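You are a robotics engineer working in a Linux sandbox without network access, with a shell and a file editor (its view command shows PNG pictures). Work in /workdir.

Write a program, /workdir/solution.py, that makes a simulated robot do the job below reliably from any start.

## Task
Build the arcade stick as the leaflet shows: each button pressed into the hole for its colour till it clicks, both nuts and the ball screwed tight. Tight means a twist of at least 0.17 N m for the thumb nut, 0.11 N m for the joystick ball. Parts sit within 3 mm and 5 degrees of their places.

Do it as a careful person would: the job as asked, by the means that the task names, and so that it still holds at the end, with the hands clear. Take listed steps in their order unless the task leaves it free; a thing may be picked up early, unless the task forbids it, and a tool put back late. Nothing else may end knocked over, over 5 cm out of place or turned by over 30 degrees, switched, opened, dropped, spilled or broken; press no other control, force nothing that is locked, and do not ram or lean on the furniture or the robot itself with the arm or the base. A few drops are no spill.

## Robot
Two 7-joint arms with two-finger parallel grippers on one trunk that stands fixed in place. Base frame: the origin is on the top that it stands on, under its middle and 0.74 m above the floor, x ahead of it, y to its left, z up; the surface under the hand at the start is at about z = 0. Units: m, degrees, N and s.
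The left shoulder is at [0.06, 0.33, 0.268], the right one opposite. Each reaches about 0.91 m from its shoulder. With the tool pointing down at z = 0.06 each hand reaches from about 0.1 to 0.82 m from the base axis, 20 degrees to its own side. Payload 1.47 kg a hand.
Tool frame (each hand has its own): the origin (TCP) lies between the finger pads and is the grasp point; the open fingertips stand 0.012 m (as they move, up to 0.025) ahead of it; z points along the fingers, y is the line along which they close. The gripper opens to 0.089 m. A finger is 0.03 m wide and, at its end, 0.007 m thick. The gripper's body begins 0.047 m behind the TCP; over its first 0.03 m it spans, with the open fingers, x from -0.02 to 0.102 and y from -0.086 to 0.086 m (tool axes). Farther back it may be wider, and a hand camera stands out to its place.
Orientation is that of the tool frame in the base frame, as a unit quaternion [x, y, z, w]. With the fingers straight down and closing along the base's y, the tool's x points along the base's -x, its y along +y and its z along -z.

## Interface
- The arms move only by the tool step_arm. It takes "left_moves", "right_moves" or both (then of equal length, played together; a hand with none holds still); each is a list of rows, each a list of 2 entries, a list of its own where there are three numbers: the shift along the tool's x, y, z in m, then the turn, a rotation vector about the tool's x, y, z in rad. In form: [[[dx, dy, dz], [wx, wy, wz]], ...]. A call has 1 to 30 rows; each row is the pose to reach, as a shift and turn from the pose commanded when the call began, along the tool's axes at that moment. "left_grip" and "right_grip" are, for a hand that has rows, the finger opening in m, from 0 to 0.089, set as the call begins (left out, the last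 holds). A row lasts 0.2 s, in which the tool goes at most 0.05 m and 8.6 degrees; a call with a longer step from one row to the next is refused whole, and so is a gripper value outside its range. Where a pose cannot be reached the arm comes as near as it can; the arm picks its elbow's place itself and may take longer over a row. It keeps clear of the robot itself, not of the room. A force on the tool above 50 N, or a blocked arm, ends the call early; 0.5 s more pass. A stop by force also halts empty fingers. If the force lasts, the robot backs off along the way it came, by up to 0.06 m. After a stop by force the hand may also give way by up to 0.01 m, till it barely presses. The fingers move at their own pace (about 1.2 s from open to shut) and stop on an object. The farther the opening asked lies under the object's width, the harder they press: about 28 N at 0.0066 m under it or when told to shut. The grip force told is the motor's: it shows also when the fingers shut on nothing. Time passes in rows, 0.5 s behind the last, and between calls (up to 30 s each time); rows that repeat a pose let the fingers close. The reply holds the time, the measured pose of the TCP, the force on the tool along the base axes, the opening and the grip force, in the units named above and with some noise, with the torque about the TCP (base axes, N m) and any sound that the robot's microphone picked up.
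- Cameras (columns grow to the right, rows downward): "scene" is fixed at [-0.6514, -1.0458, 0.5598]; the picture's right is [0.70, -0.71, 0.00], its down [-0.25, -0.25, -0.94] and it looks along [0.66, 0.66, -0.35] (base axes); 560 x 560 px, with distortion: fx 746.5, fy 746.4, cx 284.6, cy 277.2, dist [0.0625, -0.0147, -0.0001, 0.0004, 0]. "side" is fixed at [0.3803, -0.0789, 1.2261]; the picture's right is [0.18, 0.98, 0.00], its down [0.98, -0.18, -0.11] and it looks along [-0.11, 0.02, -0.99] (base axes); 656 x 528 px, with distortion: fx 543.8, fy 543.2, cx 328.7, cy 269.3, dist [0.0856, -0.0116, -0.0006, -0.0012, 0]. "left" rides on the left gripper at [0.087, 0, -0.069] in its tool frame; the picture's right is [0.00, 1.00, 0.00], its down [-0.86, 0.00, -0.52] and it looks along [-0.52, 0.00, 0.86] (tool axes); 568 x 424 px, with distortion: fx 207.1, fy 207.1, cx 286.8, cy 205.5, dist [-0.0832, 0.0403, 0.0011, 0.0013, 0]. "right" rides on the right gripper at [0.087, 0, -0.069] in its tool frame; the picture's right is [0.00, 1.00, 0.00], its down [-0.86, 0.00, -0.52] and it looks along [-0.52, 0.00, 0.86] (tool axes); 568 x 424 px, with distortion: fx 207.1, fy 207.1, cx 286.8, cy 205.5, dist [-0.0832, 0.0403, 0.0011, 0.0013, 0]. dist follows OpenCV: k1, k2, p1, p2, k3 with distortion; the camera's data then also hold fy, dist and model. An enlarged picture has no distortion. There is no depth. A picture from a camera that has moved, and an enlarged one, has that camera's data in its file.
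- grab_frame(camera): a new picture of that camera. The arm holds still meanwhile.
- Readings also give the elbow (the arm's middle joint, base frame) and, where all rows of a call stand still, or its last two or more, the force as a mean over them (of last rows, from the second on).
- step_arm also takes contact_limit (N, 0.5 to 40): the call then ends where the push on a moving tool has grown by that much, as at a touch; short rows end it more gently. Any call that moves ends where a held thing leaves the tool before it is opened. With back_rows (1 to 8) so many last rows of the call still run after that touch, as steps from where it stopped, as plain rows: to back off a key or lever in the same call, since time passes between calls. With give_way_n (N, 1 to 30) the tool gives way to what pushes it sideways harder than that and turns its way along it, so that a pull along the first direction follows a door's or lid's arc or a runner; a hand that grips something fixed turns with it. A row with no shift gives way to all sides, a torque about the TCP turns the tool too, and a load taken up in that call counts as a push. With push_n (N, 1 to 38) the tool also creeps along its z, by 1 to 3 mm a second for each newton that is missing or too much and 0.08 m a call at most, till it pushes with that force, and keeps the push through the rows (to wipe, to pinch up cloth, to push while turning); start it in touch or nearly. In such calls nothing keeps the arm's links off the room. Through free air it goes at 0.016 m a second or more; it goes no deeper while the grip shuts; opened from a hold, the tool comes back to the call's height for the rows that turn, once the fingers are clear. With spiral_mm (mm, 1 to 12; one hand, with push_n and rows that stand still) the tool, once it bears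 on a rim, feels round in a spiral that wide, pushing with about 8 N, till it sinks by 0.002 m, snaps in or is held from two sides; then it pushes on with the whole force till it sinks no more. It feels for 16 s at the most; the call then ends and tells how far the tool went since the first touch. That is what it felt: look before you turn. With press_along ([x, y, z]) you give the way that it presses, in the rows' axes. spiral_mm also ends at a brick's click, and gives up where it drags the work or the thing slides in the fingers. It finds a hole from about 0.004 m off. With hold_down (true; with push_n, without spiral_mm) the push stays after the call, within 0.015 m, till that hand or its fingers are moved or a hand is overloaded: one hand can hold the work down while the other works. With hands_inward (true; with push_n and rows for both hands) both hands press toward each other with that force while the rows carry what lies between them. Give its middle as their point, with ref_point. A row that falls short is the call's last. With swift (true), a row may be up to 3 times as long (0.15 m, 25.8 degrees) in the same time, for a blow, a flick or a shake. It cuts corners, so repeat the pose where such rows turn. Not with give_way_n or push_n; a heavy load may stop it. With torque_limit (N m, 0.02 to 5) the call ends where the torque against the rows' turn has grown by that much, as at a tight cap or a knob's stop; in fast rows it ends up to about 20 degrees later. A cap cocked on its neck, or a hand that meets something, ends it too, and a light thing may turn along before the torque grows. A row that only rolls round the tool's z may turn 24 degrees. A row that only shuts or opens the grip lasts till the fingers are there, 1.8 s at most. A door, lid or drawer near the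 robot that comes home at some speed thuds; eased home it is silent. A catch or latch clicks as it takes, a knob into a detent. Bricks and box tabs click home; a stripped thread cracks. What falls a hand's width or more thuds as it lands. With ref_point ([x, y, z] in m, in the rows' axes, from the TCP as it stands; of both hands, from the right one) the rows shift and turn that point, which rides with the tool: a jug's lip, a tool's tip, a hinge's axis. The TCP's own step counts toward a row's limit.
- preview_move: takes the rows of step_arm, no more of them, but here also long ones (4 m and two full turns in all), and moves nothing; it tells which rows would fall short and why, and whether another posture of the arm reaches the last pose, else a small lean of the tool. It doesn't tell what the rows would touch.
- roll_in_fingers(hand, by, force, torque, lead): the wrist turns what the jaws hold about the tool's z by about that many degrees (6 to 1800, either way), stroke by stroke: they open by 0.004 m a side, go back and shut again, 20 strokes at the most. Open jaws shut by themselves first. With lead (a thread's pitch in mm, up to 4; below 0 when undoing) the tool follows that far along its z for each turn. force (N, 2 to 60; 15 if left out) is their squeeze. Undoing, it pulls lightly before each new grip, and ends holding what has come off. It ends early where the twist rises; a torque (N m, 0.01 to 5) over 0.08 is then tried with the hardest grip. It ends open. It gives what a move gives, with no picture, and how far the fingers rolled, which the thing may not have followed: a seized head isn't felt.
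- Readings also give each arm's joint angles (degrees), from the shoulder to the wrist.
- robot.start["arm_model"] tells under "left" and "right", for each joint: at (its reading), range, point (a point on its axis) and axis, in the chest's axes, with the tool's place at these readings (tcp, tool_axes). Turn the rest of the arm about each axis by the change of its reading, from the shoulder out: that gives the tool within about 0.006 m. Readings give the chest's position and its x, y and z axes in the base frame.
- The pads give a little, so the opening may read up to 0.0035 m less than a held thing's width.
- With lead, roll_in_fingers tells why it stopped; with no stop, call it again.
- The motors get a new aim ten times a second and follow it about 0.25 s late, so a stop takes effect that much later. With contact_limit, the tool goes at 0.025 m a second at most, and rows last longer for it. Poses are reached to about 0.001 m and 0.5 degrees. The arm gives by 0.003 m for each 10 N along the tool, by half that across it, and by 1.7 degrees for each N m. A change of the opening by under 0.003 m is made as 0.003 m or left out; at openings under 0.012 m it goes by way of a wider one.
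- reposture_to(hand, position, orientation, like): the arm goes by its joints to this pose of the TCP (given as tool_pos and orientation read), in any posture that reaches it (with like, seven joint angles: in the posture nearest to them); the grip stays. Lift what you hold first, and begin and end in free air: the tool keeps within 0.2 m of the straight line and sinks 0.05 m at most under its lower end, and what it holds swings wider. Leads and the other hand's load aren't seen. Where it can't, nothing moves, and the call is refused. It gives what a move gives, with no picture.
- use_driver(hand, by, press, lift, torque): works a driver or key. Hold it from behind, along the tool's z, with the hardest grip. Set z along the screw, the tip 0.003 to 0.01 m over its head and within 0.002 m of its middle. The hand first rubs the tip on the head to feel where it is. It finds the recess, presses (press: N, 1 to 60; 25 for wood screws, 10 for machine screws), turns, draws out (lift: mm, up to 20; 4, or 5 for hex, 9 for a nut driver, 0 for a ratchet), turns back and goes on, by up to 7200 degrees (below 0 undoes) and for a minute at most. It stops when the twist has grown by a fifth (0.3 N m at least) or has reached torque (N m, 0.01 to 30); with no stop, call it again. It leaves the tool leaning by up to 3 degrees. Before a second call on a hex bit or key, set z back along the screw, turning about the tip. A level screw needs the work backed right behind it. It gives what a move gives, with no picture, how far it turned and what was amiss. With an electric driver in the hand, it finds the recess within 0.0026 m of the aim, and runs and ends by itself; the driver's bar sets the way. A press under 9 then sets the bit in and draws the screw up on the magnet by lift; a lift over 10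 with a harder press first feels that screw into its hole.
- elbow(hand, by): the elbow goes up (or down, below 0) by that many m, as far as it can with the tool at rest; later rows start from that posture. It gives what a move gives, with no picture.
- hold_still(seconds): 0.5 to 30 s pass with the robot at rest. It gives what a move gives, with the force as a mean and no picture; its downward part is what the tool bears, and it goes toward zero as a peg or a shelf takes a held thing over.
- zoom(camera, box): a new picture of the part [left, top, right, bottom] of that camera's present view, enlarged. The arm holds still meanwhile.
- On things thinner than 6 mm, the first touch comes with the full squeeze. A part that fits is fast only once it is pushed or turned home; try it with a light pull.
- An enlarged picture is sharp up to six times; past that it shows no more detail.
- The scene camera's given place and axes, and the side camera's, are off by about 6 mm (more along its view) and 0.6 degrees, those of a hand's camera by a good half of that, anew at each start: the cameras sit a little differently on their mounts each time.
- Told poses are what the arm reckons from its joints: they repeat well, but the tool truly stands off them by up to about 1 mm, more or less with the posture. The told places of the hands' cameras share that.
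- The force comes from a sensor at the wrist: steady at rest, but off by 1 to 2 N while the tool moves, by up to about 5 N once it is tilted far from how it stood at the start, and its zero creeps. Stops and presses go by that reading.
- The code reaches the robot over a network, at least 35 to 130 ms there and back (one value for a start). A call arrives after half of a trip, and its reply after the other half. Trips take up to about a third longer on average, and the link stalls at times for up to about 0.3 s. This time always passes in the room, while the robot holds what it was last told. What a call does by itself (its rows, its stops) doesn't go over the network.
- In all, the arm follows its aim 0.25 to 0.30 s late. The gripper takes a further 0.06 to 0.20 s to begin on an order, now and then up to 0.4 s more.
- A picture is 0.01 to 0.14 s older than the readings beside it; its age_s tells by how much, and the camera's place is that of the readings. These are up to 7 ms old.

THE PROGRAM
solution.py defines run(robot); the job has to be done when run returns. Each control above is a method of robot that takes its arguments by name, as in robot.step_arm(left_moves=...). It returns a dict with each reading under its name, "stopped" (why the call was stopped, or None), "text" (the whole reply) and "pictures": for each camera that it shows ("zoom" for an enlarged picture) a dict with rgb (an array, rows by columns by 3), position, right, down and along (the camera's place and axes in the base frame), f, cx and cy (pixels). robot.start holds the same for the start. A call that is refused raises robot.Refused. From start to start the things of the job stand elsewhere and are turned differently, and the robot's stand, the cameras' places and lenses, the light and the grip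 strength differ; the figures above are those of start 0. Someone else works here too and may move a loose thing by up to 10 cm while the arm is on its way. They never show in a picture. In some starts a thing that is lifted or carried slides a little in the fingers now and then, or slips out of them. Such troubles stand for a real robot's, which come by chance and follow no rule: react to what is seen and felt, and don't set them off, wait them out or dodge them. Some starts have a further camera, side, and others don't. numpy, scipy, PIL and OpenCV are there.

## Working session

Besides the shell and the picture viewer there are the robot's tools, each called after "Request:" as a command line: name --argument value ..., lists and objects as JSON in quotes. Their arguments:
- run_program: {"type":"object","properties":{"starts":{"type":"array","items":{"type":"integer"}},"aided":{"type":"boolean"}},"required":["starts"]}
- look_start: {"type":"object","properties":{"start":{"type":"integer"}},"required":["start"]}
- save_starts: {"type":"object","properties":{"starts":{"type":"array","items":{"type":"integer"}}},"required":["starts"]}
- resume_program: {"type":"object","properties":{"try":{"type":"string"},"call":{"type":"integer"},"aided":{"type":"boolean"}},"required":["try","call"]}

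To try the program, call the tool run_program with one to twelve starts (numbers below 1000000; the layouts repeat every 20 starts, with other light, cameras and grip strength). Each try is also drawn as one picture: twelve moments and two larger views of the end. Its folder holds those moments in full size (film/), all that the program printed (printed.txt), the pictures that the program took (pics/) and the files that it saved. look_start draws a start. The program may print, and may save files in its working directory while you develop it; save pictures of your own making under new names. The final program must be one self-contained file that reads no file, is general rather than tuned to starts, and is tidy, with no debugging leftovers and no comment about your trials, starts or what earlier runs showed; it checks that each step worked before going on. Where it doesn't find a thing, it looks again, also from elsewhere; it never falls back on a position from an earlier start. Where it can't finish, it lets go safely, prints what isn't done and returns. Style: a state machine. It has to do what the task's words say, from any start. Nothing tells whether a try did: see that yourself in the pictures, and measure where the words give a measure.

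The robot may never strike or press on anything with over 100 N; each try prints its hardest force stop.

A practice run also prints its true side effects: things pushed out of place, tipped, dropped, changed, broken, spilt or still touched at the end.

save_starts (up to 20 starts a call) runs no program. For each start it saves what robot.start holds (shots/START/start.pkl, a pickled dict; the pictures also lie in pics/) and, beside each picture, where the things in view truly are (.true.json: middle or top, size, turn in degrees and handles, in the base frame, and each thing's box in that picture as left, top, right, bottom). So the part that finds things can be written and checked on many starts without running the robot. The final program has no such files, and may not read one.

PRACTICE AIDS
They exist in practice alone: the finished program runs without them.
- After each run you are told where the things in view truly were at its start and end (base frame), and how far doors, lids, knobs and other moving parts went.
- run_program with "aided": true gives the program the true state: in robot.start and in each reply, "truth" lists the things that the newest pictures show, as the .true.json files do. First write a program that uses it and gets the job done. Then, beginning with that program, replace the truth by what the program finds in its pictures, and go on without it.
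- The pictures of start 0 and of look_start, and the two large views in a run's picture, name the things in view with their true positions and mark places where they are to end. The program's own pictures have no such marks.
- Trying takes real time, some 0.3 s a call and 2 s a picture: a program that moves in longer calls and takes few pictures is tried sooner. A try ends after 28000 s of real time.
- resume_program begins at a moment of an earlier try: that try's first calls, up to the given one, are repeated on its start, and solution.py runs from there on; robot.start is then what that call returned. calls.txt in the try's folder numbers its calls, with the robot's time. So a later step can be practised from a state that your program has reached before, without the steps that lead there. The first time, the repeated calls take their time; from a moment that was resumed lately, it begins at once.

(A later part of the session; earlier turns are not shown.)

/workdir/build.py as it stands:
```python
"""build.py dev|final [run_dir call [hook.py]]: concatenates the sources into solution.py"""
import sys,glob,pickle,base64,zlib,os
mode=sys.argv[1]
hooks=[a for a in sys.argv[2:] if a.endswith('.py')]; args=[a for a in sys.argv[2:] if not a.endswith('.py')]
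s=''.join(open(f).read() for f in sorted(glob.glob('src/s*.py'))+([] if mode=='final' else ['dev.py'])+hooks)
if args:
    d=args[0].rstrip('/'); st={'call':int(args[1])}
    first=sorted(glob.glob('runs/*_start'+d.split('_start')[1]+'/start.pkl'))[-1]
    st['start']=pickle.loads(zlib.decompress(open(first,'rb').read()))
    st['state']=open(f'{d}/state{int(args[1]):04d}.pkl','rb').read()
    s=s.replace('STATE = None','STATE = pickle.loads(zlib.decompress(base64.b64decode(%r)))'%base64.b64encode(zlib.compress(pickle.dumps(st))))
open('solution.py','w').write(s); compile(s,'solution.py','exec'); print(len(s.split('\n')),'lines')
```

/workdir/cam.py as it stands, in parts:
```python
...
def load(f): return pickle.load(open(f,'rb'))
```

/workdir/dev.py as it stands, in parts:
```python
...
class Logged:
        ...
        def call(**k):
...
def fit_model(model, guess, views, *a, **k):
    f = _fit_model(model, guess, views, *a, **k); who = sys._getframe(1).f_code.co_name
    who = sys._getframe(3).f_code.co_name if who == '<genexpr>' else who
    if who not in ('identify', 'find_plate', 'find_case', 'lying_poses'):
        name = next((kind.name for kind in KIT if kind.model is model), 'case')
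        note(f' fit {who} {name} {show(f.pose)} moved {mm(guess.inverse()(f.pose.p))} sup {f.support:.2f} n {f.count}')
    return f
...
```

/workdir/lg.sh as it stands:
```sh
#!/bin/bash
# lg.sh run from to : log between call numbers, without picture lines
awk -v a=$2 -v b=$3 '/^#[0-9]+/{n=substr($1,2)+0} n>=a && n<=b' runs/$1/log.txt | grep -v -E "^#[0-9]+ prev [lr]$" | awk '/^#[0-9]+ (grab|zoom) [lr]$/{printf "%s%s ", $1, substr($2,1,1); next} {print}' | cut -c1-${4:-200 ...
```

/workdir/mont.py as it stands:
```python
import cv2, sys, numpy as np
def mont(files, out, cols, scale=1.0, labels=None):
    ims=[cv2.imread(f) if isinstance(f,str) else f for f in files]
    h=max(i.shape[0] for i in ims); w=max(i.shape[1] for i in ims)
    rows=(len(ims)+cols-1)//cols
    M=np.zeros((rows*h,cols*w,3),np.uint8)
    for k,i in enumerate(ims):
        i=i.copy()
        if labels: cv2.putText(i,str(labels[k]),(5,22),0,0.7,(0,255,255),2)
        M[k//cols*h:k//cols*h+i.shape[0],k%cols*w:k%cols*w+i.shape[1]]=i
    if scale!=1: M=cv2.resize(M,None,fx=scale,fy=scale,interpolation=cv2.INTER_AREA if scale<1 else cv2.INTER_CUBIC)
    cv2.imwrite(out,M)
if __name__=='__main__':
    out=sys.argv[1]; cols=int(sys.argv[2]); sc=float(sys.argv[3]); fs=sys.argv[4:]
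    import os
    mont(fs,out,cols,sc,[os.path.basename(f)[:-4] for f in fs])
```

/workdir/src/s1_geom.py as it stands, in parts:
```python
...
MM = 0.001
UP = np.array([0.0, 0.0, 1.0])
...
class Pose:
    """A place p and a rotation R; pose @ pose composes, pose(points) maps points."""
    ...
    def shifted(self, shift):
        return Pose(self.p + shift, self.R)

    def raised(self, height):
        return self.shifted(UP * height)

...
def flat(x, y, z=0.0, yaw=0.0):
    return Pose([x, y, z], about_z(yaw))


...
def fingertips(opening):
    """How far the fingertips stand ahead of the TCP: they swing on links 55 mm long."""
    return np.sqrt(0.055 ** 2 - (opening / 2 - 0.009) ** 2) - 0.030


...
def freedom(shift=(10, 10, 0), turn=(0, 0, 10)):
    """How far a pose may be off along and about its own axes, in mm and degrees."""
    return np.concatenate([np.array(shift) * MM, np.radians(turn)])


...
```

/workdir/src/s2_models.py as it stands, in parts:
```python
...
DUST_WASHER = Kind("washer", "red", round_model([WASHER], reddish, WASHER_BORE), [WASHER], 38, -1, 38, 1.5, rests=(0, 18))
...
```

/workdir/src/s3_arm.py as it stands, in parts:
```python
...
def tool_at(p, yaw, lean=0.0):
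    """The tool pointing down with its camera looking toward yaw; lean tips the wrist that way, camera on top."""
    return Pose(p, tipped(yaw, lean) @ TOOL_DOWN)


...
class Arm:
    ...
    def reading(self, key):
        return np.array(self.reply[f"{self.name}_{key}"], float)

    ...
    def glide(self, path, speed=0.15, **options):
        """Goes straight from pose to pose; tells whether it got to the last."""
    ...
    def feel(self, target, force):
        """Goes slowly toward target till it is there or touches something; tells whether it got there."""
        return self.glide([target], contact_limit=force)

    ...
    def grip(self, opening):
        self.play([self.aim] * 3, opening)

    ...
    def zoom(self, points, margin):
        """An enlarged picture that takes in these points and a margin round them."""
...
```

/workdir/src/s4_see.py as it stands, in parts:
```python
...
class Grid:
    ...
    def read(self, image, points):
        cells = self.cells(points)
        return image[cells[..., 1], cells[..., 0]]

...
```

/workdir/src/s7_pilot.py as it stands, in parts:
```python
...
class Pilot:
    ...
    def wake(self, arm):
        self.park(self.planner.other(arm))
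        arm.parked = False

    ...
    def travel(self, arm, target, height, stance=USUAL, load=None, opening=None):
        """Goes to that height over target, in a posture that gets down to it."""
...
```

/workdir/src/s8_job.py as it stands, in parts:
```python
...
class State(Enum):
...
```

```bash
cd /workdir && ./lg.sh 057_start167 806 842 180; grep -E "grip=0.0 " runs/057_start167/log.txt | tail -15 | cut -c1-120
```

```text
#806z >>  fit check sleeve [285.8 133.1  45.1] yaw -118.8 tilt 0.0 moved [-0.6  0.2  0.7] sup 0.94 n 32
== CHOOSE after #806 
== APPROACH after #806 washer right cost 4.3 seats True stance 0/0 from [ 447.3 -385.1   20. ] yaw 165.0 tilt 0.0 to [285.3 132.6  49.9] yaw -118.8 tilt 0.0
#808 1298s step r  p 243.8,47.6,199.8 q 52,-8,12,130,2,58,1 F 0,0,-0 w 20.8/0 
#809 1300s step r grip=0.058 p 243.8,47.6,199.8 q 52,-8,12,130,2,58,1 F 0,0,-0 w 58.0/0 
#810 1302s repo r  p 446.8,-386.8,200.0 q -8,-13,-0,136,0,58,7 F 0,-0,0 w 58.0/0 
#812 1304s step r  p 447.1,-384.4,132.9 q -8,-7,-0,142,0,45,7 F 0,0,0 w 58.0/0 
== LOCATE after #812 
#813g #814z #815z >>  fit locate washer [ 447.2 -381.7   18.6] yaw 165.0 tilt 0.0 moved [ 1.  -3.3 -1.4] sup 1.00 n 74
#816 1309s step r lim=8 p 446.7,-382.3,76.3 q -8,1,-0,145,0,35,7 F 1,-0,-0 w 58.0/0 
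#817z >>  fit locate washer [ 447.3 -381.6   19. ] yaw 165.0 tilt 0.0 moved [-0.1 -0.1  0.4] sup 0.97 n 144
== PICK after #817 
#818 1312s step r lim=6 p 447.4,-381.4,42.6 q -7,6,-0,146,0,28,7 F 0,-0,0 w 58.0/0 
#819 1314s step r grip=0.0 p 447.8,-381.6,44.0 q -7,6,-0,145,0,29,7 F -0,-0,4 w 10.8/28 
!! TROUBLE pick the fingers did not close on the washer as meant
== RECOVER after #819 
#820 1316s step r grip=0.045 p 447.1,-381.3,42.3 q -7,6,-0,146,0,28,7 F 0,-0,-0 w 45.2/0 
#821 1317s step r  p 447.1,-381.5,102.3 q -7,-3,-0,144,0,40,8 F 1,0,-0 w 45.2/0 
== SEARCH after #821 
#823 1319s step r  p 447.2,-381.4,200.4 q -7,-13,-0,136,-0,57,8 F 0,0,-0 w 45.2/0 
#824 1320s repo r  p 447.3,-385.2,200.2 q -7,-13,-1,136,-0,57,0 F 0,0,-0 w 45.2/0 
#825g #826z >>  add washer [ 446.8 -383.1   18. ] yaw 0.0 tilt 0.0
#827z == CHOOSE after #827 
== APPROACH after #827 washer right cost 4.3 seats True stance 0/0 from [ 446.8 -383.1   18. ] yaw -165.0 tilt 0.0 to [285.3 132.6  49.9] yaw -118.8 tilt 0.0
#828 1325s step r grip=0.058 p 447.2,-385.1,200.1 q -7,-13,-1,136,-0,57,0 F 0,0,0 w 58.0/0 
#829 1326s repo r  p 446.5,-383.2,200.1 q -8,-13,0,136,0,58,-23 F 1,-0,0 w 58.0/0 
#831 1327s step r  p 447.0,-382.9,131.6 q -8,-7,-0,142,0,45,-23 F 0,-0,0 w 58.0/0 
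== LOCATE after #831 
#832g #833z #834z >>  fit locate washer [ 447.5 -382.9   18.7] yaw -165.0 tilt 0.0 moved [-0.7  0.1  0.7] sup 1.00 n 74
#835 1333s step r lim=8 p 447.1,-382.8,76.5 q -8,1,-0,145,0,35,-23 F 1,-0,-0 w 58.0/0 
#836z >>  fit locate washer [ 447.6 -382.9   19.1] yaw -165.0 tilt 0.0 moved [-0.1  0.   0.3] sup 0.95 n 141
== PICK after #836 
#837 1335s step r lim=6 p 447.8,-382.9,42.2 q -8,6,-0,145,1,28,-23 F 0,0,0 w 58.0/0 
#838 1338s step r grip=0.0 p 447.8,-382.6,43.7 q -8,6,-0,145,0,29,-23 F -2,1,5 w 10.8/28 
!! TROUBLE pick the fingers did not close on the washer as meant
== RECOVER after #838 
#839 1340s step r grip=0.045 p 447.7,-382.6,43.7 q -8,6,-0,145,0,29,-23 F 1,-0,0 w 44.8/0 
#840 1341s step r  p 447.6,-382.7,101.9 q -8,-3,-0,143,0,40,-23 F 1,0,-0 w 44.8/0 
== SEARCH after #840 
#842 1343s step r  p 447.9,-382.9,199.9 q -7,-13,-0,136,0,58,-23 F 0,-0,-0 w 44.8/0 
#819 1314s step r grip=0.0 p 447.8,-381.6,44.0 q -7,6,-0,145,0,29,7 F -0,-0,4 w 10.8/28 
#838 1338s step r grip=0.0 p 447.8,-382.6,43.7 q -8,6,-0,145,0,29,-23 F -2,1,5 w 10.8/28 
#856 1362s step r grip=0.0 p 447.5,-383.8,44.8 q -9,6,1,146,-1,29,38 F -2,-2,7 w 22.0/28 
#874 1386s step r grip=0.0 p 452.2,-379.1,44.1 q -6,6,-1,145,0,29,-52 F -1,2,5 w 10.8/28 
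#893 1412s step r grip=0.0 p 451.5,-378.5,43.8 q -9,7,2,144,-1,29,68 F -2,-0,5 w 10.8/28 
#912 1438s step r grip=0.0 p 452.0,-379.8,43.9 q -5,7,-2,144,1,29,-83 F -4,1,7 w 10.8/28 
#931 1465s step r grip=0.0 p 451.5,-378.0,44.3 q -10,6,3,145,-1,29,99 F -1,0,4 w 10.8/28 
#949 1492s step r grip=0.0 p 451.7,-380.1,44.1 q -5,6,-2,145,1,29,-113 F -2,-0,6 w 10.8/28 
#967 1519s step r grip=0.0 p 453.7,-378.5,44.1 q -8,7,1,144,-0,29,128 F -0,1,4 w 10.8/28 
#985 1547s step r grip=0.0 p 453.7,-380.1,43.8 q -5,7,-2,144,0,29,-142 F -2,-0,6 w 10.8/28 
#1004 1580s step r grip=0.0 p 455.2,-376.8,45.1 q -11,7,4,144,-1,29,158 F 1,2,5 w 20.4/28 
#1024 1606s step r grip=0.0 p 455.3,-383.7,43.9 q -5,7,-3,144,1,29,7 F 1,1,4 w 10.8/28 
#1045 1629s step r grip=0.0 p 455.4,-385.0,44.0 q -6,7,-2,144,1,29,-23 F 0,2,5 w 10.8/24 stopped in row 1 (right hand): 
#1064 1653s step r grip=0.0 p 456.1,-386.0,44.2 q -11,7,3,144,-1,29,37 F 2,1,3 w 10.8/28 
#1084 1678s step r grip=0.0 p 457.2,-385.1,43.7 q -6,8,-2,143,1,29,-54 F -0,1,6 w 10.8/28 
```

```bash
cd /workdir && python3 mont.py my/a.png 3 0.8 $(for n in 811 813 816 819 822 834; do ls runs/057_start167/p0$n.jpg 2>/dev/null; done); ls runs/057_start167/p08[0-4]*.jpg | tr '\n' ' ' | sed 's/runs.057_start167.//g'
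```

```text
p0800.jpg p0801.jpg p0806.jpg p0813.jpg p0814.jpg p0815.jpg p0817.jpg p0825.jpg p0826.jpg p0827.jpg p0832.jpg p0833.jpg p0834.jpg p0836.jpg p0844.jpg p0845.jpg p0846.jpg 
```

```bash
cd /workdir && grep -n -E "^!!|APPROACH.*washer|add washer" runs/057_start170/log.txt | cut -c1-190 | head -60
```

```text
64:>>  add washer [ 381.7 -169.7   17.2] yaw 0.0 tilt 0.0
196:!! TROUBLE approach the left arm finds no way to its place
950:!! TROUBLE carry the right arm finds no way to its place
1183:== APPROACH after #824 washer right cost 11.2 seats False stance 0/0 from [ 381.7 -169.7   17.2] yaw -120.0 tilt 0.0 to [250. -40.   0.] yaw -121.5 tilt 0.0
1218:>>  add washer [249.7 -40.8  -0.9] yaw 0.0 tilt 0.0
1222:== APPROACH after #851 washer left cost 8.1 seats True stance 0/155 from [249.7 -40.8  -0.9] yaw -15.0 tilt 0.0 to [233.7 291.4  50.1] yaw 28.5 tilt 0.0
1238:!! TROUBLE pick the fingers did not close on the washer as meant
1248:>>  add washer [245.9 -65.7  -0.9] yaw 0.0 tilt 0.0
1252:== APPROACH after #871 washer left cost 8.1 seats True stance 0/155 from [245.9 -65.7  -0.9] yaw -15.0 tilt 0.0 to [233.7 291.4  50.1] yaw 28.5 tilt 0.0
1283:!! TROUBLE align the left hand was stopped short: stopped in row 1 (left hand): the held thing left the tool; the commanded pose is now the measured one
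1299:>>  add washer [205.9 338.9  50. ] yaw 0.0 tilt 0.0
1301:== APPROACH after #903 washer left cost 13.1 seats True stance 0/155 from [205.9 338.9  50. ] yaw -165.0 tilt 0.0 to [233.7 291.4  50.2] yaw 28.5 tilt 0.0
1325:!! TROUBLE carry the left arm did not get to its place: stopped (left hand): the held thing left the tool; the commanded pose is now the measured one
1333:>>  add washer [348.3  93.7   0.1] yaw 0.0 tilt 0.0
1335:== APPROACH after #924 washer left cost 8.9 seats True stance 0/155 from [348.3  93.7   0.1] yaw 165.0 tilt 0.0 to [233.7 291.4  50.2] yaw 28.5 tilt 0.0
1349:!! TROUBLE pick the fingers met something on their way to the washer
1358:>>  add washer [347.5  95.1  -1. ] yaw 0.0 tilt 0.0
1362:== APPROACH after #941 washer right cost 11.4 seats False stance 0/0 from [347.5  95.1  -1. ] yaw 180.0 tilt 0.0 to [250. -40.   0.] yaw -121.5 tilt 0.0
1377:!! TROUBLE pick the fingers met something on their way to the washer
1387:>>  add washer [347.7  95.   -0.9] yaw 0.0 tilt 0.0
1393:== APPROACH after #962 washer right cost 11.8 seats False stance 0/0 from [347.7  95.   -0.9] yaw -15.0 tilt 0.0 to [250. -40.   0.] yaw -121.5 tilt 0.0
1407:!! TROUBLE pick the fingers met something on their way to the washer
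1417:>>  add washer [347.9  95.   -0.8] yaw 0.0 tilt 0.0
1423:== APPROACH after #982 washer left cost 12.4 seats False stance 0/0 from [347.9  95.   -0.8] yaw 0.0 tilt 0.0 to [410. 160.   0.] yaw 103.5 tilt 0.0
1436:!! TROUBLE pick the fingers met something on their way to the washer
1445:>>  add washer [347.7  95.1  -1.3] yaw 0.0 tilt 0.0
1451:== APPROACH after #1000 washer right cost 14.1 seats False stance 0/0 from [347.7  95.1  -1.3] yaw 150.0 tilt 0.0 to [250. -40.   0.] yaw -121.5 tilt 0.0
1465:!! TROUBLE pick the fingers met something on their way to the washer
1475:>>  add washer [347.5  95.1  -1. ] yaw 0.0 tilt 0.0
1480:== APPROACH after #1019 washer left cost 17.9 seats False stance 0/0 from [347.5  95.1  -1. ] yaw -165.0 tilt 0.0 to [410. 160.   0.] yaw 103.5 tilt 0.0
1493:!! TROUBLE pick the fingers met something on their way to the washer
1502:>>  add washer [347.6  95.1  -1.1] yaw 0.0 tilt 0.0
1506:== APPROACH after #1035 washer right cost 18.0 seats False stance 0/0 from [347.6  95.1  -1.1] yaw 15.0 tilt 0.0 to [250. -40.   0.] yaw -121.5 tilt 0.0
1520:!! TROUBLE pick the fingers met something on their way to the washer
1530:>>  add washer [347.6  95.1  -1.1] yaw 0.0 tilt 0.0
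1535:== APPROACH after #1054 washer left cost 19.0 seats True stance 0/155 from [347.6  95.1  -1.1] yaw 165.0 tilt 0.0 to [233.7 291.4  50.2] yaw 28.5 tilt 0.0
1548:!! TROUBLE pick the fingers met something on their way to the washer
1557:>>  add washer [347.6  95.   -1. ] yaw 0.0 tilt 0.0
1562:== APPROACH after #1071 washer right cost 21.4 seats False stance 0/0 from [347.6  95.   -1. ] yaw 180.0 tilt 0.0 to [250. -40.   0.] yaw -121.5 tilt 0.0
1576:!! TROUBLE pick the fingers met something on their way to the washer
1586:>>  add washer [347.5  95.1  -1. ] yaw 0.0 tilt 0.0
1592:== APPROACH after #1091 washer right cost 21.9 seats False stance 0/0 from [347.5  95.1  -1. ] yaw -15.0 tilt 0.0 to [250. -40.   0.] yaw -121.5 tilt 0.0
1606:!! TROUBLE pick the fingers met something on their way to the washer
1616:>>  add washer [347.4  95.1  -1.1] yaw 0.0 tilt 0.0
1621:== APPROACH after #1110 washer left cost 22.4 seats False stance 0/0 from [347.4  95.1  -1.1] yaw 0.0 tilt 0.0 to [410. 160.   0.] yaw 103.5 tilt 0.0
1634:!! TROUBLE pick the fingers met something on their way to the washer
1643:>>  add washer [347.3  95.   -0.7] yaw 0.0 tilt 0.0
1649:== APPROACH after #1128 washer right cost 24.4 seats False stance 0/0 from [347.3  95.   -0.7] yaw 150.0 tilt 0.0 to [250. -40.   0.] yaw -121.5 tilt 0.0
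1682:>>  add washer [249.7 -40.   -0.8] yaw 0.0 tilt 0.0
1686:== APPROACH after #1153 washer left cost 8.3 seats True stance 0/155 from [249.7 -40.   -0.8] yaw 15.0 tilt 0.0 to [233.7 291.4  50.2] yaw 28.5 tilt 0.0
```

```bash
cd /workdir && ./lg.sh 057_start170 830 945 150 | grep -v "fit measure_case" | head -130
```

```text
#831 1358s step r  p 381.4,-170.0,130.3 q 25,-13,1,148,0,45,-34 F 0,0,-1 w 57.6/0 
== LOCATE after #831 
#832g #833z >>  fit locate washer [ 381.5 -168.2   17.9] yaw -120.0 tilt 0.0 moved [-1.3 -0.9  0.7] sup 0.97 n 72
#834 1363s step r lim=8 p 381.7,-168.4,76.2 q 25,-5,1,151,0,34,-34 F 0,0,-1 w 57.6/0 
#835z >>  fit locate washer [ 381.5 -168.    17.9] yaw -120.0 tilt 0.0 moved [-0.1 -0.1 -0.1] sup 0.96 n 142
== PICK after #835 
#836 1366s step r lim=6 p 381.4,-168.3,40.7 q 25,2,2,152,-0,27,-33 F 0,0,-1 w 57.6/0 
#837 1367s step r grip=0.0 p 381.4,-168.3,40.8 q 25,2,2,152,-0,27,-33 F 0,0,-1 w 36.7/27 
#838 1368s step r lim=12 p 381.3,-168.0,48.1 q 25,0,2,152,0,28,-33 F 0,0,-1 w 36.7/28 
#839z >>  fit measure_grip washer [ 382.  -167.5   25.6] yaw -119.9 tilt 0.0 moved [-0.8  0.4  0.6] sup 0.87 n 60
>>  fit measure_grip washer [ 381.8 -167.9   25. ] yaw -119.9 tilt 0.8 moved [-0.3  0.4  0. ] sup 0.86 n 59
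== CARRY after #839 
#841 1373s step r  p 249.1,-40.3,36.8 q 38,0,19,154,-0,25,-1 F 0,0,-1 w 36.7/27 
== SET_DOWN after #841 
#842 1375s step r lim=4 p 249.5,-40.2,24.6 q 38,3,19,154,-3,23,0 F 0,0,0 w 36.7/27 stopped in row 1 (right hand): TOUCH
#843 1376s step r grip=0.0437 p 249.5,-40.2,24.6 q 38,3,19,154,-3,23,0 F 0,0,-1 w 43.7/0 
#844 1377s step r  p 248.9,-40.3,69.5 q 38,-6,19,154,4,32,-4 F 0,0,-1 w 43.7/0 
== SEARCH after #844 
#846 1379s step r  p 248.8,-41.1,200.3 q 39,-24,17,144,8,59,-8 F 0,0,-1 w 43.7/0 
#847 1380s repo r  p 249.9,-39.6,199.4 q 55,-22,1,144,0,58,-0 F 0,0,-1 w 43.7/0 
#848g #849z >>  add washer [249.7 -40.8  -0.9] yaw 0.0 tilt 0.0
#850z #851z == CHOOSE after #851 
== APPROACH after #851 washer left cost 8.1 seats True stance 0/155 from [249.7 -40.8  -0.9] yaw -15.0 tilt 0.0 to [233.7 291.4  50.1] yaw 28.5 tilt 0
#852 1388s repo r  p 220.2,-674.4,330.1 q -66,-19,1,120,1,80,-1 F 0,0,-1 w 43.7/0 
#853 1390s step l grip=0.058 p 254.6,656.2,329.7 q -57,-19,-2,120,-0,79,0 F -0,-1,-0 w 57.6/0 
#854 1393s repo l  p 249.8,-40.4,200.1 q 62,-8,1,131,0,57,-132 F -0,-1,-0 w 57.6/0 
#856 1395s step l  p 250.0,-40.4,112.0 q 61,0,1,138,0,42,-132 F -1,-1,-0 w 57.6/0 
== LOCATE after #856 
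#857g #858z >>  fit locate washer [251.2 -39.5   0. ] yaw -15.0 tilt 0.0 moved [1.1 1.7 0.9] sup 0.97 n 72
#859 1400s step l lim=8 p 251.4,-38.7,58.4 q 61,7,2,140,0,32,-132 F -0,-1,-0 w 57.6/0 
#860z >>  fit locate washer [251.  -39.3   0.6] yaw -15.0 tilt 0.0 moved [-0.2  0.2  0.6] sup 0.88 n 130
== PICK after #860 
#861 1402s step l lim=6 p 251.7,-39.0,23.9 q 60,13,2,140,-0,26,-132 F -0,-1,-0 w 57.6/0 
#862 1404s step l grip=0.0 p 251.6,-39.6,26.7 q 60,12,2,140,-1,27,-132 F -0,-0,1 w 0.0/22 stopped in row 3 (left hand): the held thing left the tool
!! TROUBLE pick the fingers did not close on the washer as meant
== RECOVER after #862 
#863 1406s step l grip=0.045 p 251.7,-39.7,26.6 q 60,12,2,140,-1,27,-132 F -0,-1,-0 w 44.9/0 
#864 1408s step l  p 251.7,-39.8,87.1 q 59,3,3,139,0,38,-132 F -1,-1,-0 w 44.9/0 
== SEARCH after #864 
#866 1409s step l  p 251.3,-39.3,199.7 q 58,-8,4,131,1,57,-133 F -1,-1,-0 w 44.9/0 
#867 1413s repo l  p 250.0,-40.7,200.0 q 60,-8,3,131,0,58,-0 F -0,-1,-0 w 44.9/0 
#868g #869z >>  add washer [245.9 -65.7  -0.9] yaw 0.0 tilt 0.0
#870z #871z == CHOOSE after #871 
== APPROACH after #871 washer left cost 8.1 seats True stance 0/155 from [245.9 -65.7  -0.9] yaw -15.0 tilt 0.0 to [233.7 291.4  50.1] yaw 28.5 tilt 0
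#872 1418s step l grip=0.058 p 249.9,-40.7,200.0 q 60,-8,3,131,0,58,-0 F -0,-1,-0 w 58.0/0 
#873 1422s repo l  p 238.9,-50.2,199.9 q 67,-8,-2,130,-0,58,-130 F -0,-1,-0 w 58.0/0 
#875 1424s step l  p 246.0,-65.9,111.7 q 66,4,-1,133,0,43,-130 F -1,-0,-0 w 58.0/0 
== LOCATE after #875 
#876g #877z >>  fit locate washer [247.7 -65.4   0.1] yaw -15.0 tilt 0.0 moved [1.7 0.7 1. ] sup 1.00 n 74
#878 1429s step l lim=8 p 247.3,-65.3,58.0 q 65,11,-0,135,0,34,-130 F -0,-1,-0 w 58.0/0 
#879z >>  fit locate washer [247.5 -65.3   0.7] yaw -15.0 tilt 0.0 moved [-0.2  0.1  0.6] sup 0.97 n 144
== PICK after #879 
#880 1431s step l lim=6 p 247.9,-65.2,24.0 q 64,16,0,136,-0,28,-130 F -0,-0,-0 w 58.0/0 
#881 1433s step l grip=0.0 p 248.0,-65.1,24.6 q 64,16,0,136,-0,28,-130 F -0,-1,2 w 36.4/29 
#882 1434s step l lim=12 p 247.6,-65.1,30.9 q 64,15,0,136,-0,29,-130 F -0,-1,-1 w 36.4/28 
#883z >>  fit measure_grip washer [247.6 -64.3   6.7] yaw -15.1 tilt 0.0 moved [-0.3  0.8 -1.1] sup 0.85 n 57
>>  fit measure_grip washer [247.8 -64.4   6.5] yaw -15.1 tilt 0.3 moved [ 0.   0.8 -1.4] sup 0.85 n 57
== CARRY after #883 
#885 1439s step l  p 270.6,240.1,103.6 q 33,-42,-13,173,-12,48,-129 F -0,-1,-0 w 36.4/28 
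#886 1441s step l  p 234.5,291.3,116.0 q 23,-64,-14,179,-14,65,-129 F -0,-1,-0 w 36.4/28 
== ALIGN after #886 
#887 1442s step l  p 234.6,291.3,115.9 q 23,-64,-14,179,-14,65,-129 F -0,-1,-0 w 36.4/28 
#888g #889z >>  fit measure_grip washer [233.9 291.5  91.6] yaw 28.2 tilt 0.2 moved [-0.2 -0.2 -0.1] sup 0.81 n 54
>>  fit measure_grip washer [234.1 291.6  91.4] yaw 28.2 tilt 0.3 moved [ 0.  -0.2 -0.4] sup 0.82 n 55
#890 1443s step l  p 234.1,291.0,115.8 q 23,-65,-14,180,-14,65,-129 F -0,-1,-0 w 0.0/22 stopped in row 1 (left hand): the held thing left the tool
!! TROUBLE align the left hand was stopped short: stopped in row 1 (left hand): the held thing left the tool; the commanded pose is now the measured o
== RECOVER after #890 foot [-0.3 -0.  41.4]
#891 1445s step l grip=0.0434 p 234.2,291.0,115.8 q 23,-65,-14,180,-14,65,-129 F -0,-1,-0 w 43.7/0 
#892 1446s step l  p 233.5,291.1,140.5 q 24,-67,-13,176,-13,70,-128 F -1,-1,-0 w 43.7/0 
== SEARCH after #892 
#894 1449s step l  p 314.6,273.4,200.3 q 29,-44,-15,157,-11,66,-129 F -1,-1,-0 w 43.7/0 
#895 1452s repo l  p 313.7,273.8,200.0 q 12,-43,0,157,0,65,-0 F -1,-1,-0 w 43.7/0 
#896g #897z #898 1461s repo l  p 313.8,273.6,199.5 q 10,-43,2,157,1,65,119 F -0,-1,-0 w 43.7/0 
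#899g #900z #901z #902z #903z >>  add washer [205.9 338.9  50. ] yaw 0.0 tilt 0.0
== CHOOSE after #903 
== APPROACH after #903 washer left cost 13.1 seats True stance 0/155 from [205.9 338.9  50. ] yaw -165.0 tilt 0.0 to [233.7 291.4  50.2] yaw 28.5 tilt
#904 1469s step l grip=0.058 p 313.8,273.6,199.5 q 10,-43,2,157,1,65,119 F -0,-1,-0 w 57.6/0 
#905 1475s repo l  p 318.9,346.2,200.5 q 75,-27,-61,134,154,-63,-135 F -0,-1,-0 w 57.6/0 
#907 1478s step l  p 206.3,339.4,162.9 q 58,-44,-36,159,152,-62,-121 F -1,-1,-0 w 57.6/0 
== LOCATE after #907 
#908g #909z #910z >>  fit locate washer [204.8 338.4  50.3] yaw -165.0 tilt 0.0 moved [1.2 0.2 0.3] sup 0.96 n 71
#911 1483s step l lim=8 p 205.0,338.8,108.6 q 59,-38,-42,164,148,-50,-119 F -1,-0,-0 w 57.6/0 
#912z >>  fit locate washer [205.1 338.4  51.3] yaw -165.0 tilt 0.0 moved [-0.3  0.   1. ] sup 0.99 n 146
== PICK after #912 
#913 1485s step l lim=6 p 205.0,338.7,74.2 q 62,-31,-47,166,146,-41,-118 F -0,-0,0 w 57.6/0 
#914 1487s step l grip=0.0 p 205.1,338.7,74.6 q 62,-31,-47,166,146,-41,-118 F -0,-0,1 w 36.7/28 
#915 1488s step l lim=12 p 205.0,338.9,80.9 q 61,-32,-46,166,146,-43,-118 F -0,-1,-0 w 36.7/28 
#916z >>  fit measure_grip washer [204.8 337.6  57.4] yaw -164.8 tilt 0.2 moved [ 0.5  1.1 -0.4] sup 0.87 n 58
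>>  fit measure_grip washer [204.5 337.5  57. ] yaw -164.8 tilt 0.6 moved [ 0.8  1.1 -0.8] sup 0.88 n 59
== CARRY after #916 
#918 1493s step l  p 318.9,345.4,200.4 q 76,-28,-61,134,152,-63,-133 F -0,-1,-0 w 36.7/28 
#919 1494s repo l  p 318.8,345.4,200.1 q 77,-28,-61,134,152,-63,-133 F -1,-1,-0 w 0.0/21 heard: thud stopped (left hand): the held thing left the tool
!! TROUBLE carry the left arm did not get to its place: stopped (left hand): the held thing left the tool; the commanded pose is now the measured one
== RECOVER after #919 foot [ 99.9   5.8 126.4]
#920 1496s step l grip=0.0437 p 318.7,345.4,200.0 q 77,-28,-61,134,152,-63,-133 F -1,-1,-0 w 43.2/0 
#921 1497s step l  p 318.8,345.4,205.2 q 76,-29,-60,134,152,-64,-133 F -0,-1,-1 w 43.2/0 
== SEARCH after #921 
#922 1501s repo l  p 319.4,345.0,200.2 q -2,-43,-1,157,-1,65,1 F -0,-1,-0 w 43.2/0 
#923g #924z >>  add washer [348.3  93.7   0.1] yaw 0.0 tilt 0.0
== CHOOSE after #924 
== APPROACH after #924 washer left cost 8.9 seats True stance 0/155 from [348.3  93.7   0.1] yaw 165.0 tilt 0.0 to [233.7 291.4  50.2] yaw 28.5 tilt 0
#925 1506s step l grip=0.058 p 319.6,344.5,200.2 q -2,-43,-1,157,-1,65,1 F -0,-1,-0 w 58.0/0 
#926 1511s repo l  p 348.6,93.7,200.1 q 162,-29,-103,109,149,-67,-125 F -0,-1,-0 w 58.0/0 
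#928 1512s step l  p 348.0,93.6,113.1 q 167,-35,-110,117,139,-57,-116 F -1,-1,-0 w 58.0/0 
== LOCATE after #928 
#929g #930z >>  fit locate washer [348.   94.8   0.2] yaw 165.0 tilt 0.0 moved [ 0.5 -1.   0.1] sup 0.93 n 69
#931 1518s step l lim=8 p 348.0,94.8,58.4 q 171,-41,-114,121,130,-52,-109 F -0,-1,-0 w 58.0/0 
#932z >>  fit locate washer [348.2  94.7   0.6] yaw 165.0 tilt 0.0 moved [-0.2  0.   0.4] sup 0.93 n 138
== PICK after #932 
#933 1520s step l lim=6 p 347.9,94.5,29.5 q 172,-46,-114,122,123,-52,-103 F -0,-1,-0 w 58.0/0 stopped in row 3 (left hand): TOUCH
!! TROUBLE pick the fingers met something on their way to the washer
== RECOVER after #933 
#934 1521s step l  p 348.3,94.2,89.1 q 166,-43,-106,120,130,-58,-108 F -0,-1,-1 w 58.0/0 
== SEARCH after #934 
#936 1523s step l  p 347.8,94.5,200.1 q 158,-37,-93,111,140,-72,-116 F -0,-1,-0 w 58.0/0 
#937 1527s repo l  p 348.8,94.1,200.1 q 38,-17,1,139,0,58,-0 F -1,-1,-0 w 58.0/0 
#938g #939z >>  add washer [347.5  95.1  -1. ] yaw 0.0 tilt 0.0
#940z #941z == CHOOSE after #941 
== APPROACH after #941 washer right cost 11.4 seats False stance 0/0 from [347.5  95.1  -1. ] yaw 180.0 tilt 0.0 to [250. -40.   0.] yaw -121.5 tilt 0
#942 1534s repo l  p 254.2,656.2,330.1 q -57,-19,-2,120,-0,80,0 F -1,-0,-0 w 58.0/0 
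#943 1536s step r grip=0.058 p 220.4,-674.2,330.0 q -66,-19,1,120,0,80,-1 F 0,1,-1 w 57.6/0 
#944 1539s repo r  p 295.2,18.0,199.9 q 53,-8,3,130,0,57,56 F 0,0,-1 w 57.6/0 
```

```bash
cd /workdir && python3 mont.py my/a.png 3 0.75 runs/057_start170/p0929.jpg runs/057_start170/p0930.jpg runs/057_start170/p0932.jpg runs/057_start170/p0883.jpg runs/057_start170/p0916.jpg runs/057_start167/p0817.jpg; grep -A1 "== PICK" runs/057_start170/log.txt | grep lim=6 | tail -13 | cut -c1-130; sed -n 1,60p src/s1_geom.py | head -5; grep -n -A22 "def fingertips" src/s1_geom.py
```

```text
#971 1579s step r lim=6 p 349.2,96.5,29.3 q 53,26,3,118,-2,36,-107 F 0,0,0 w 57.6/1 stopped in row 3 (right hand): TOUCH
#990 1606s step l lim=6 p 349.6,95.8,28.8 q 41,6,-2,149,1,25,-142 F -1,-0,2 w 58.3/0 stopped in row 3 (left hand): TOUCH
#1009 1634s step r lim=6 p 348.6,96.1,28.8 q 53,26,3,118,-2,36,87 F 0,1,-1 w 57.6/0 stopped in row 3 (right hand): TOUCH
#1027 1659s step l lim=6 p 349.1,93.3,29.0 q 35,6,4,149,-0,25,54 F -1,-1,1 w 58.0/0 stopped in row 3 (left hand): TOUCH
#1044 1685s step r lim=6 p 348.4,96.5,29.3 q 55,26,1,118,-1,36,-138 F 0,-0,1 w 57.6/1 stopped in row 3 (right hand): TOUCH
#1062 1713s step l lim=6 p 348.4,94.0,29.2 q 172,-46,-115,122,124,-51,-104 F -0,0,1 w 58.0/0 stopped in row 3 (left hand): TOUCH
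#1080 1739s step r lim=6 p 347.7,95.4,29.5 q 53,26,3,118,-2,36,58 F 0,-0,0 w 57.6/1 stopped in row 3 (right hand): TOUCH
#1100 1770s step r lim=6 p 349.0,97.4,29.4 q 54,26,2,118,-2,36,-108 F 0,1,0 w 57.6/0 stopped in row 3 (right hand): TOUCH
#1118 1798s step l lim=6 p 349.8,96.0,28.9 q 39,6,0,149,0,25,-141 F -1,-0,2 w 58.3/1 stopped in row 3 (left hand): TOUCH
#1137 1827s step r lim=6 p 348.4,94.6,23.4 q 53,27,3,118,-2,35,88 F 2,-1,0 w 57.6/0 
#1164 1865s step l lim=6 p 251.2,-37.9,23.2 q 58,13,4,141,-2,26,-101 F -0,-1,0 w 58.0/0 
#1211 1926s step r lim=6 p 377.6,-285.8,33.1 q 7,-3,1,160,0,23,8 F 0,0,-1 w 54.4/0 
#1242 1970s step l lim=6 p 250.2,-39.7,32.7 q 60,12,3,140,-1,28,2 F -0,-1,0 w 53.6/0 
"""Builds the arcade stick that the leaflet shows, with two arms and their hand cameras."""
import itertools
import re
from dataclasses import dataclass, replace
from enum import Enum, auto
290:def fingertips(opening):
291-    """How far the fingertips stand ahead of the TCP: they swing on links 55 mm long."""
292-    return np.sqrt(0.055 ** 2 - (opening / 2 - 0.009) ** 2) - 0.030
293-
294-
295-def gripper_solids(opening):
296-    """What may hide things from the hand's own camera, in the tool frame."""
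297-    tip = fingertips(opening)
298-    solids = [Box(0, 0, 0.078, 0.112, -0.2, -0.041)]
299-    for side in (1, -1):
300-        solids.append(Box(0, side * (opening / 2 + 4.7 * MM), FINGER_WIDTH + 3 * MM, 9 * MM, -0.05, tip + 1.2 * MM))
301-        solids.append(Box(0, side * (opening / 2 + 9 * MM), 20 * MM, 14 * MM, -0.05, tip - 5 * MM))
302-        solids.append(Box(0, side * (opening / 2 + 22 * MM), 30 * MM, 48 * MM, -0.08, tip - 35 * MM))
303-    return solids
304-
305-
306-def gripper_skin(opening):
307-    """Points on the fingers, their links, the body, the camera and the wrist, in the tool frame."""
308-    tip = fingertips(opening)
309-    solids = [Box(0, 0, 0.078, 0.112, -0.12, -0.047, (4, 5)), Box(0.081, 0, 0.042, 0.096, -0.08, -0.047, (3, 7)),
310-              Box(0.05, 0, 0.07, 0.04, -0.055, -0.047, (5, 2)), Cylinder(0, 0, 0.1, -0.2, -0.13, 10)]
311-    for side in (1, -1):
312-        solids.append(Box(0, side * (opening / 2 + 3.5 * MM), 31 * MM, 7 * MM, tip - 38 * MM, tip, (6, 2)))
```

View /workdir/my/a.png

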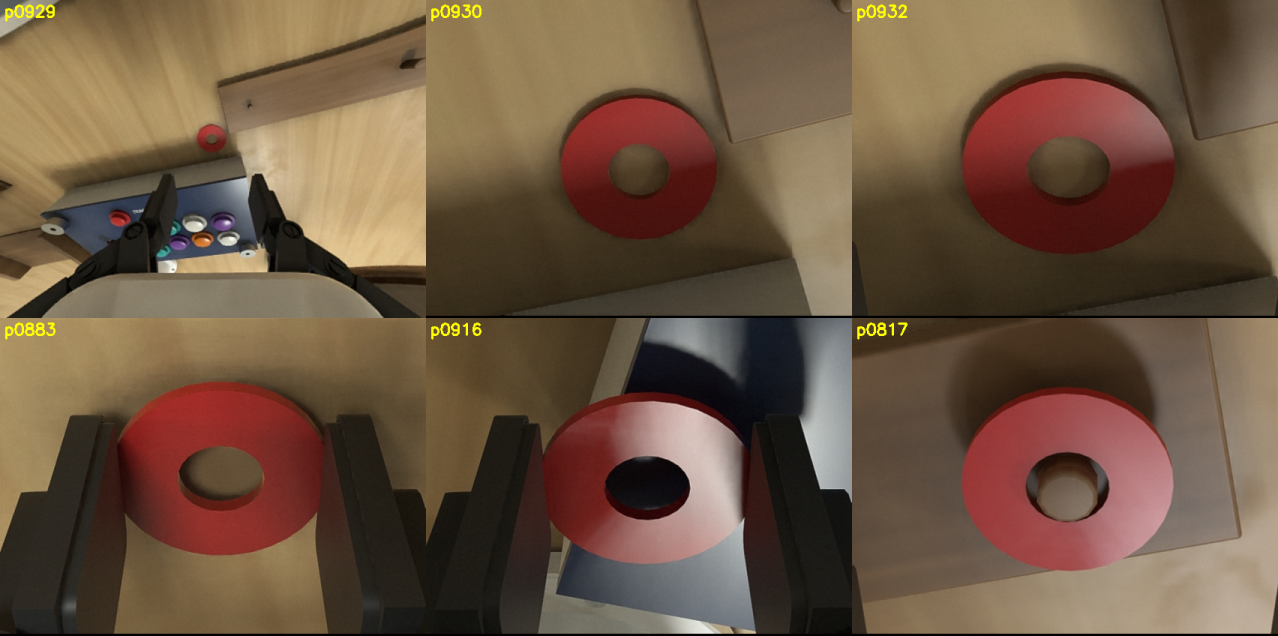

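```bash
cd /workdir && cat > h_wash.py <<'E'

def HOOK(job):
    job.state = State.DONE
    arm = job.arms[0]
    job.pilot.wake(arm)
    home = flat(0.36, 0.0, 0, 165)
    pose = next(p for p in job.scene.loose if p.kind is DUST_WASHER).pose
    pose = flat(*pose.p, -15)
    tool = tool_at(UP * 0, 0)
    def true_washer():
        r = LOG._r.grab_frame(camera='left'); LOG.n += 1
        t = [x for x in r['truth'] if 'washer' in str(x.get('name', x))]
        return np.array(t[0]['middle']) if t else np.zeros(3)
    job.pilot.travel(arm, pose @ tool @ Pose([0, 0, -0.024]), 0.06, opening=0.058)
    for rep in range(4):
      for name, opening, tips, shut, lim in VARIANTS:
        w = true_washer()
        if not w.any(): print('gone'); return
        pose = flat(w[0], w[1], 0, -15 + 17 * rep)
        fit = fit_model(DUST_WASHER.model, pose, [arm.zoom(pose(DUST_WASHER.skin), 0.02)], freedom((5, 5, 3), (0, 0, 0)), 6 * MM)
        target = flat(*fit.pose.p[:2], tips * MM, pose.yaw) @ tool @ Pose([0, 0, -fingertips(0.038)])
        arm.grip(opening * MM); arm.glide([target.raised(0.012)])
        arm.feel(target, lim); z0, f0 = arm.tool.p[2], arm.reading('ft_force')[2]
        arm.grip(shut * MM); z1, f1, w1, g1 = arm.tool.p[2], arm.reading('ft_force')[2], arm.width, arm.reading('finger_force')
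        arm.feel(arm.aim.raised(0.008), 12)
        ok = arm.holds and arm.width > 0.03
        under = (arm.tool.p[2] - fingertips(0.0365) - true_washer()[2]) / MM if ok else 0
        a = arm.aim
        for k in range(3):
            if arm.holds: arm.glide([a.shifted([0.03, 0, 0]), a.shifted([0, 0.03, 0.002]) @ flat(0, 0, 0, 20), a], speed=0.15); arm.call('hold_still', seconds=1)
        ok2 = arm.holds and arm.width > 0.03
        under2 = (arm.tool.p[2] - fingertips(0.0365) - true_washer()[2]) / MM if ok2 else 0
        print(name, f'z {z0/MM:.1f} F {f0:.0f} -> {z1/MM:.1f} F {f1:.0f} w {w1/MM:.1f}/{g1:.0f}', ok, ok2, f'tips over middle {under:.2f} {under2:.2f}')
        if arm.holds: arm.feel(arm.aim.raised(-0.015), 3)
        arm.grip(0.05); arm.glide([Pose(arm.aim.p * [1, 1, 0] + UP * 0.07, arm.aim.R)])
VARIANTS = [('high ', 58, 1.0, 0, 6), ('now  ', 58, -0.4, 0, 6), ('deep ', 58, -4, 0, 6), ('narrw', 46, -3, 0, 4), ('soft ', 46, -3, 35, 4)]
E
python3 build.py dev runs/057_start170 851 h_wash.py; python3 -c "
import json;d=json.load(open('/workdir/shots/10/pics/000_side.true.json')) if 0 else None
import glob;f=glob.glob('/workdir/shots/10/**/*.true.json',recursive=True)[0];print(str(json.load(open(f)))[:500])"
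```

```text
2617 lines
{'time_s': 0.0, 'things': [{'name': 'circuit board', 'centre': [0.399, 0.414, 0.015], 'size': [0.144, 0.076, 0.014], 'yaw': 0.0, 'tilt': 8, 'foot_top_z': [0.0, 0.031], 'box': [103, 210, 134, 260]}, {'name': 'joystick unit', 'centre': [0.409, 0.209, 0.039], 'size': [0.054, 0.054, 0.078], 'yaw': 52.0, 'tilt': 0, 'foot_top_z': [0.0, 0.078], 'box': [177, 207, 207, 236]}, {'name': 'button panel', 'centre': [0.193, 0.525, 0.026], 'size': [0.28, 0.16, 0.004], 'yaw': -92.0, 'tilt': 0, 'foot_top_z': [0.0
```

```bash
cd /workdir && python3 - <<'E'
s=open('h_wash.py').read()
s=s.replace("t = [x for x in r['truth'] if 'washer' in str(x.get('name', x))]","T = r['truth']; T = T['things'] if isinstance(T, dict) else T\n        t = [x for x in T if 'washer' in x['name']]").replace("t[0]['middle']","t[0]['centre']")
open('h_wash.py','w').write(s)
E
python3 build.py dev runs/057_start170 851 h_wash.py
```

```text
2618 lines
```

Request:
resume_program --try "runs/057_start170" --call 851 --aided true

```text
start 170: the program ran to its end; ended at 1734 s after 284 calls; force stops 1, the hardest at 57 N; side effects: none; picture: runs/058_start170/film.png
truly, at the start (base frame, m): circuit board middle [0.399, 0.414, 0.015], turned 0.0 degrees; joystick unit middle [0.409, 0.209, 0.039], turned 52.0 degrees; button panel middle [0.193, 0.525, 0.026], turned -92.0 degrees; shaft sleeve middle [0.466, -0.099, 0.015], turned 93.0 degrees; dust washer middle [0.382, -0.167, 0.019], turned -90.0 degrees; thumb nut middle [0.463, 0.102, 0.007], turned -178.0 degrees; thumb nut middle [0.313, 0.005, 0.007], turned -131.0 degrees; orange arcade button middle [0.236, -0.24, 0.015], turned -59.0 degrees; teal arcade button middle [0.22, -0.008, 0.015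], turned 148.0 degrees; white arcade button middle [0.105, -0.155, 0.015], turned -49.0 degrees; purple arcade button middle [0.51, -0.244, 0.015], turned 16.0 degrees; teal arcade button middle [0.154, -0.025, 0.015], turned 177.0 degrees; purple arcade button middle [0.027, -0.228, 0.015], turned -110.0 degrees; orange arcade button middle [0.068, 0.104, 0.015], turned 61.0 degrees; white arcade button middle [0.089, 0.218, 0.015], turned 4.0 degrees; start button middle [0.41, 0.113, 0.015], turned -174.0 degrees
truly, at the end (base frame, m): circuit board middle [0.241, 0.16, 0.018], turned -90.0 degrees; joystick unit middle [0.233, 0.285, 0.047], turned 90.0 degrees; button panel middle [0.241, 0.201, 0.048], turned -90.0 degrees; shaft sleeve middle [0.233, 0.286, 0.06], turned 86.0 degrees; dust washer middle [0.275, -0.129, 0.001], turned -102.0 degrees; thumb nut middle [0.179, 0.078, 0.057], turned -38.0 degrees; thumb nut middle [0.302, 0.323, 0.057], turned -24.0 degrees; orange arcade button middle [0.224, 0.139, 0.058], turned -49.0 degrees; teal arcade button middle [0.206, 0.216, 0.046], turned 178.0 degrees; white arcade button middle [0.261, 0.14, 0.047], turned -57.0 degrees; purple arcade button middle [0.255, 0.102, 0.046], turned 91.0 degrees; teal arcade button middle [0.261, 0.178, 0.046], turned -124.0 degrees; purple arcade button middle [0.219, 0.175, 0.058], turned -90.0 degrees; orange arcade button middle [0.246, 0.216, 0.047], turned 105.0 degrees; white arcade button middle [0.216, 0.099, 0.058], turned -86.0 degrees; start button middle [0.293, 0.236, 0.046], turned -128.0 degrees
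high  z 25.5 F -0 -> 26.5 F 4 w 0.0/22 False False tips over middle 0.00 0.00
now   z 23.8 F -0 -> 24.5 F 2 w 36.7/26 True False tips over middle -0.52 0.00
deep  z 21.3 F 2 -> 24.6 F 11 w 36.0/28 True True tips over middle -0.82 -0.82
narrw z 23.2 F -0 -> 24.8 F 3 w 36.0/28 True False tips over middle -0.92 0.00
soft  z 23.2 F 0 -> 24.4 F 3 w 37.6/17 False False tips over middle 0.00 0.00
high  z 25.6 F -0 -> 26.5 F 3 w 0.0/22 False False tips over middle 0.00 0.00
now   z 23.4 F -0 -> 24.5 F 1 w 37.2/28 True True tips over middle -0.92 -0.62
deep  z 21.4 F 3 -> 24.5 F 10 w 36.7/26 True True tips over middle -1.02 -1.12
narrw z 23.6 F 1 -> 24.6 F 3 w 35.5/28 True False tips over middle -1.02 0.00
soft  z 23.3 F 0 -> 24.3 F 3 w 35.5/1 False False tips over middle 0.00 0.00
high  z 24.9 F -0 -> 26.4 F 4 w 0.0/22 False False tips over middle 0.00 0.00
now   z 23.5 F -0 -> 24.5 F 2 w 37.6/28 True True tips over middle -1.22 -0.82
deep  z 21.4 F 1 -> 24.6 F 7 w 37.2/28 True True tips over middle -0.92 -1.02
narrw z 23.2 F 0 -> 24.5 F 3 w 37.2/25 True True tips over middle -1.12 -0.92
soft  z 23.3 F 0 -> 24.5 F 3 w 37.2/18 False False tips over middle 0.00 0.00
high  z 24.9 F -0 -> 26.5 F 4 w 0.0/22 False False tips over middle 0.00 0.00
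now   z 23.6 F -0 -> 24.4 F 1 w 37.9/28 True True tips over middle -1.12 -1.22
deep  z 21.4 F 0 -> 24.6 F 6 w 37.9/28 True True tips over middle -0.72 -0.62
narrw z 23.3 F 0 -> 24.3 F 2 w 37.9/28 True True tips over middle -1.32 -1.12
soft  z 23.1 F 0 -> 24.4 F 3 w 37.9/18 False False tips over middle 0.00 0.00
calls 1135 time 1734s cpu 4s hues ['orange', 'teal', 'grey', 'purple', 'teal', 'purple', 'orange', 'grey']
```

```bash
cd /workdir; grep -n "limit at" runs/058_start170/log.txt | cut -c1-200; python3 - <<'E'
s=open('h_wash.py').read()
s=s[:s.index('VARIANTS = ')]+"VARIANTS = [('deep ', 58, -4, 0, 6), ('deep+', 66, -7, 0, 6), ('now  ', 58, -0.8, 0, 6)]\n"
s=s.replace('range(4):','range(9):').replace('-15 + 17 * rep','-25 + 7 * rep')
open('h_wash.py','w').write(s)
E
python3 build.py dev runs/057_start170 851 h_wash.py
```

```text
107:#966 1526s step l lim=3 p 251.9,-42.9,27.1 q 48,13,14,140,-6,26,-111 F -0,-2,2 w 21.1/2 stopped in row 1 (left hand): the force on the tool passed its limit at 57 N (the readings are from after th
2618 lines
```

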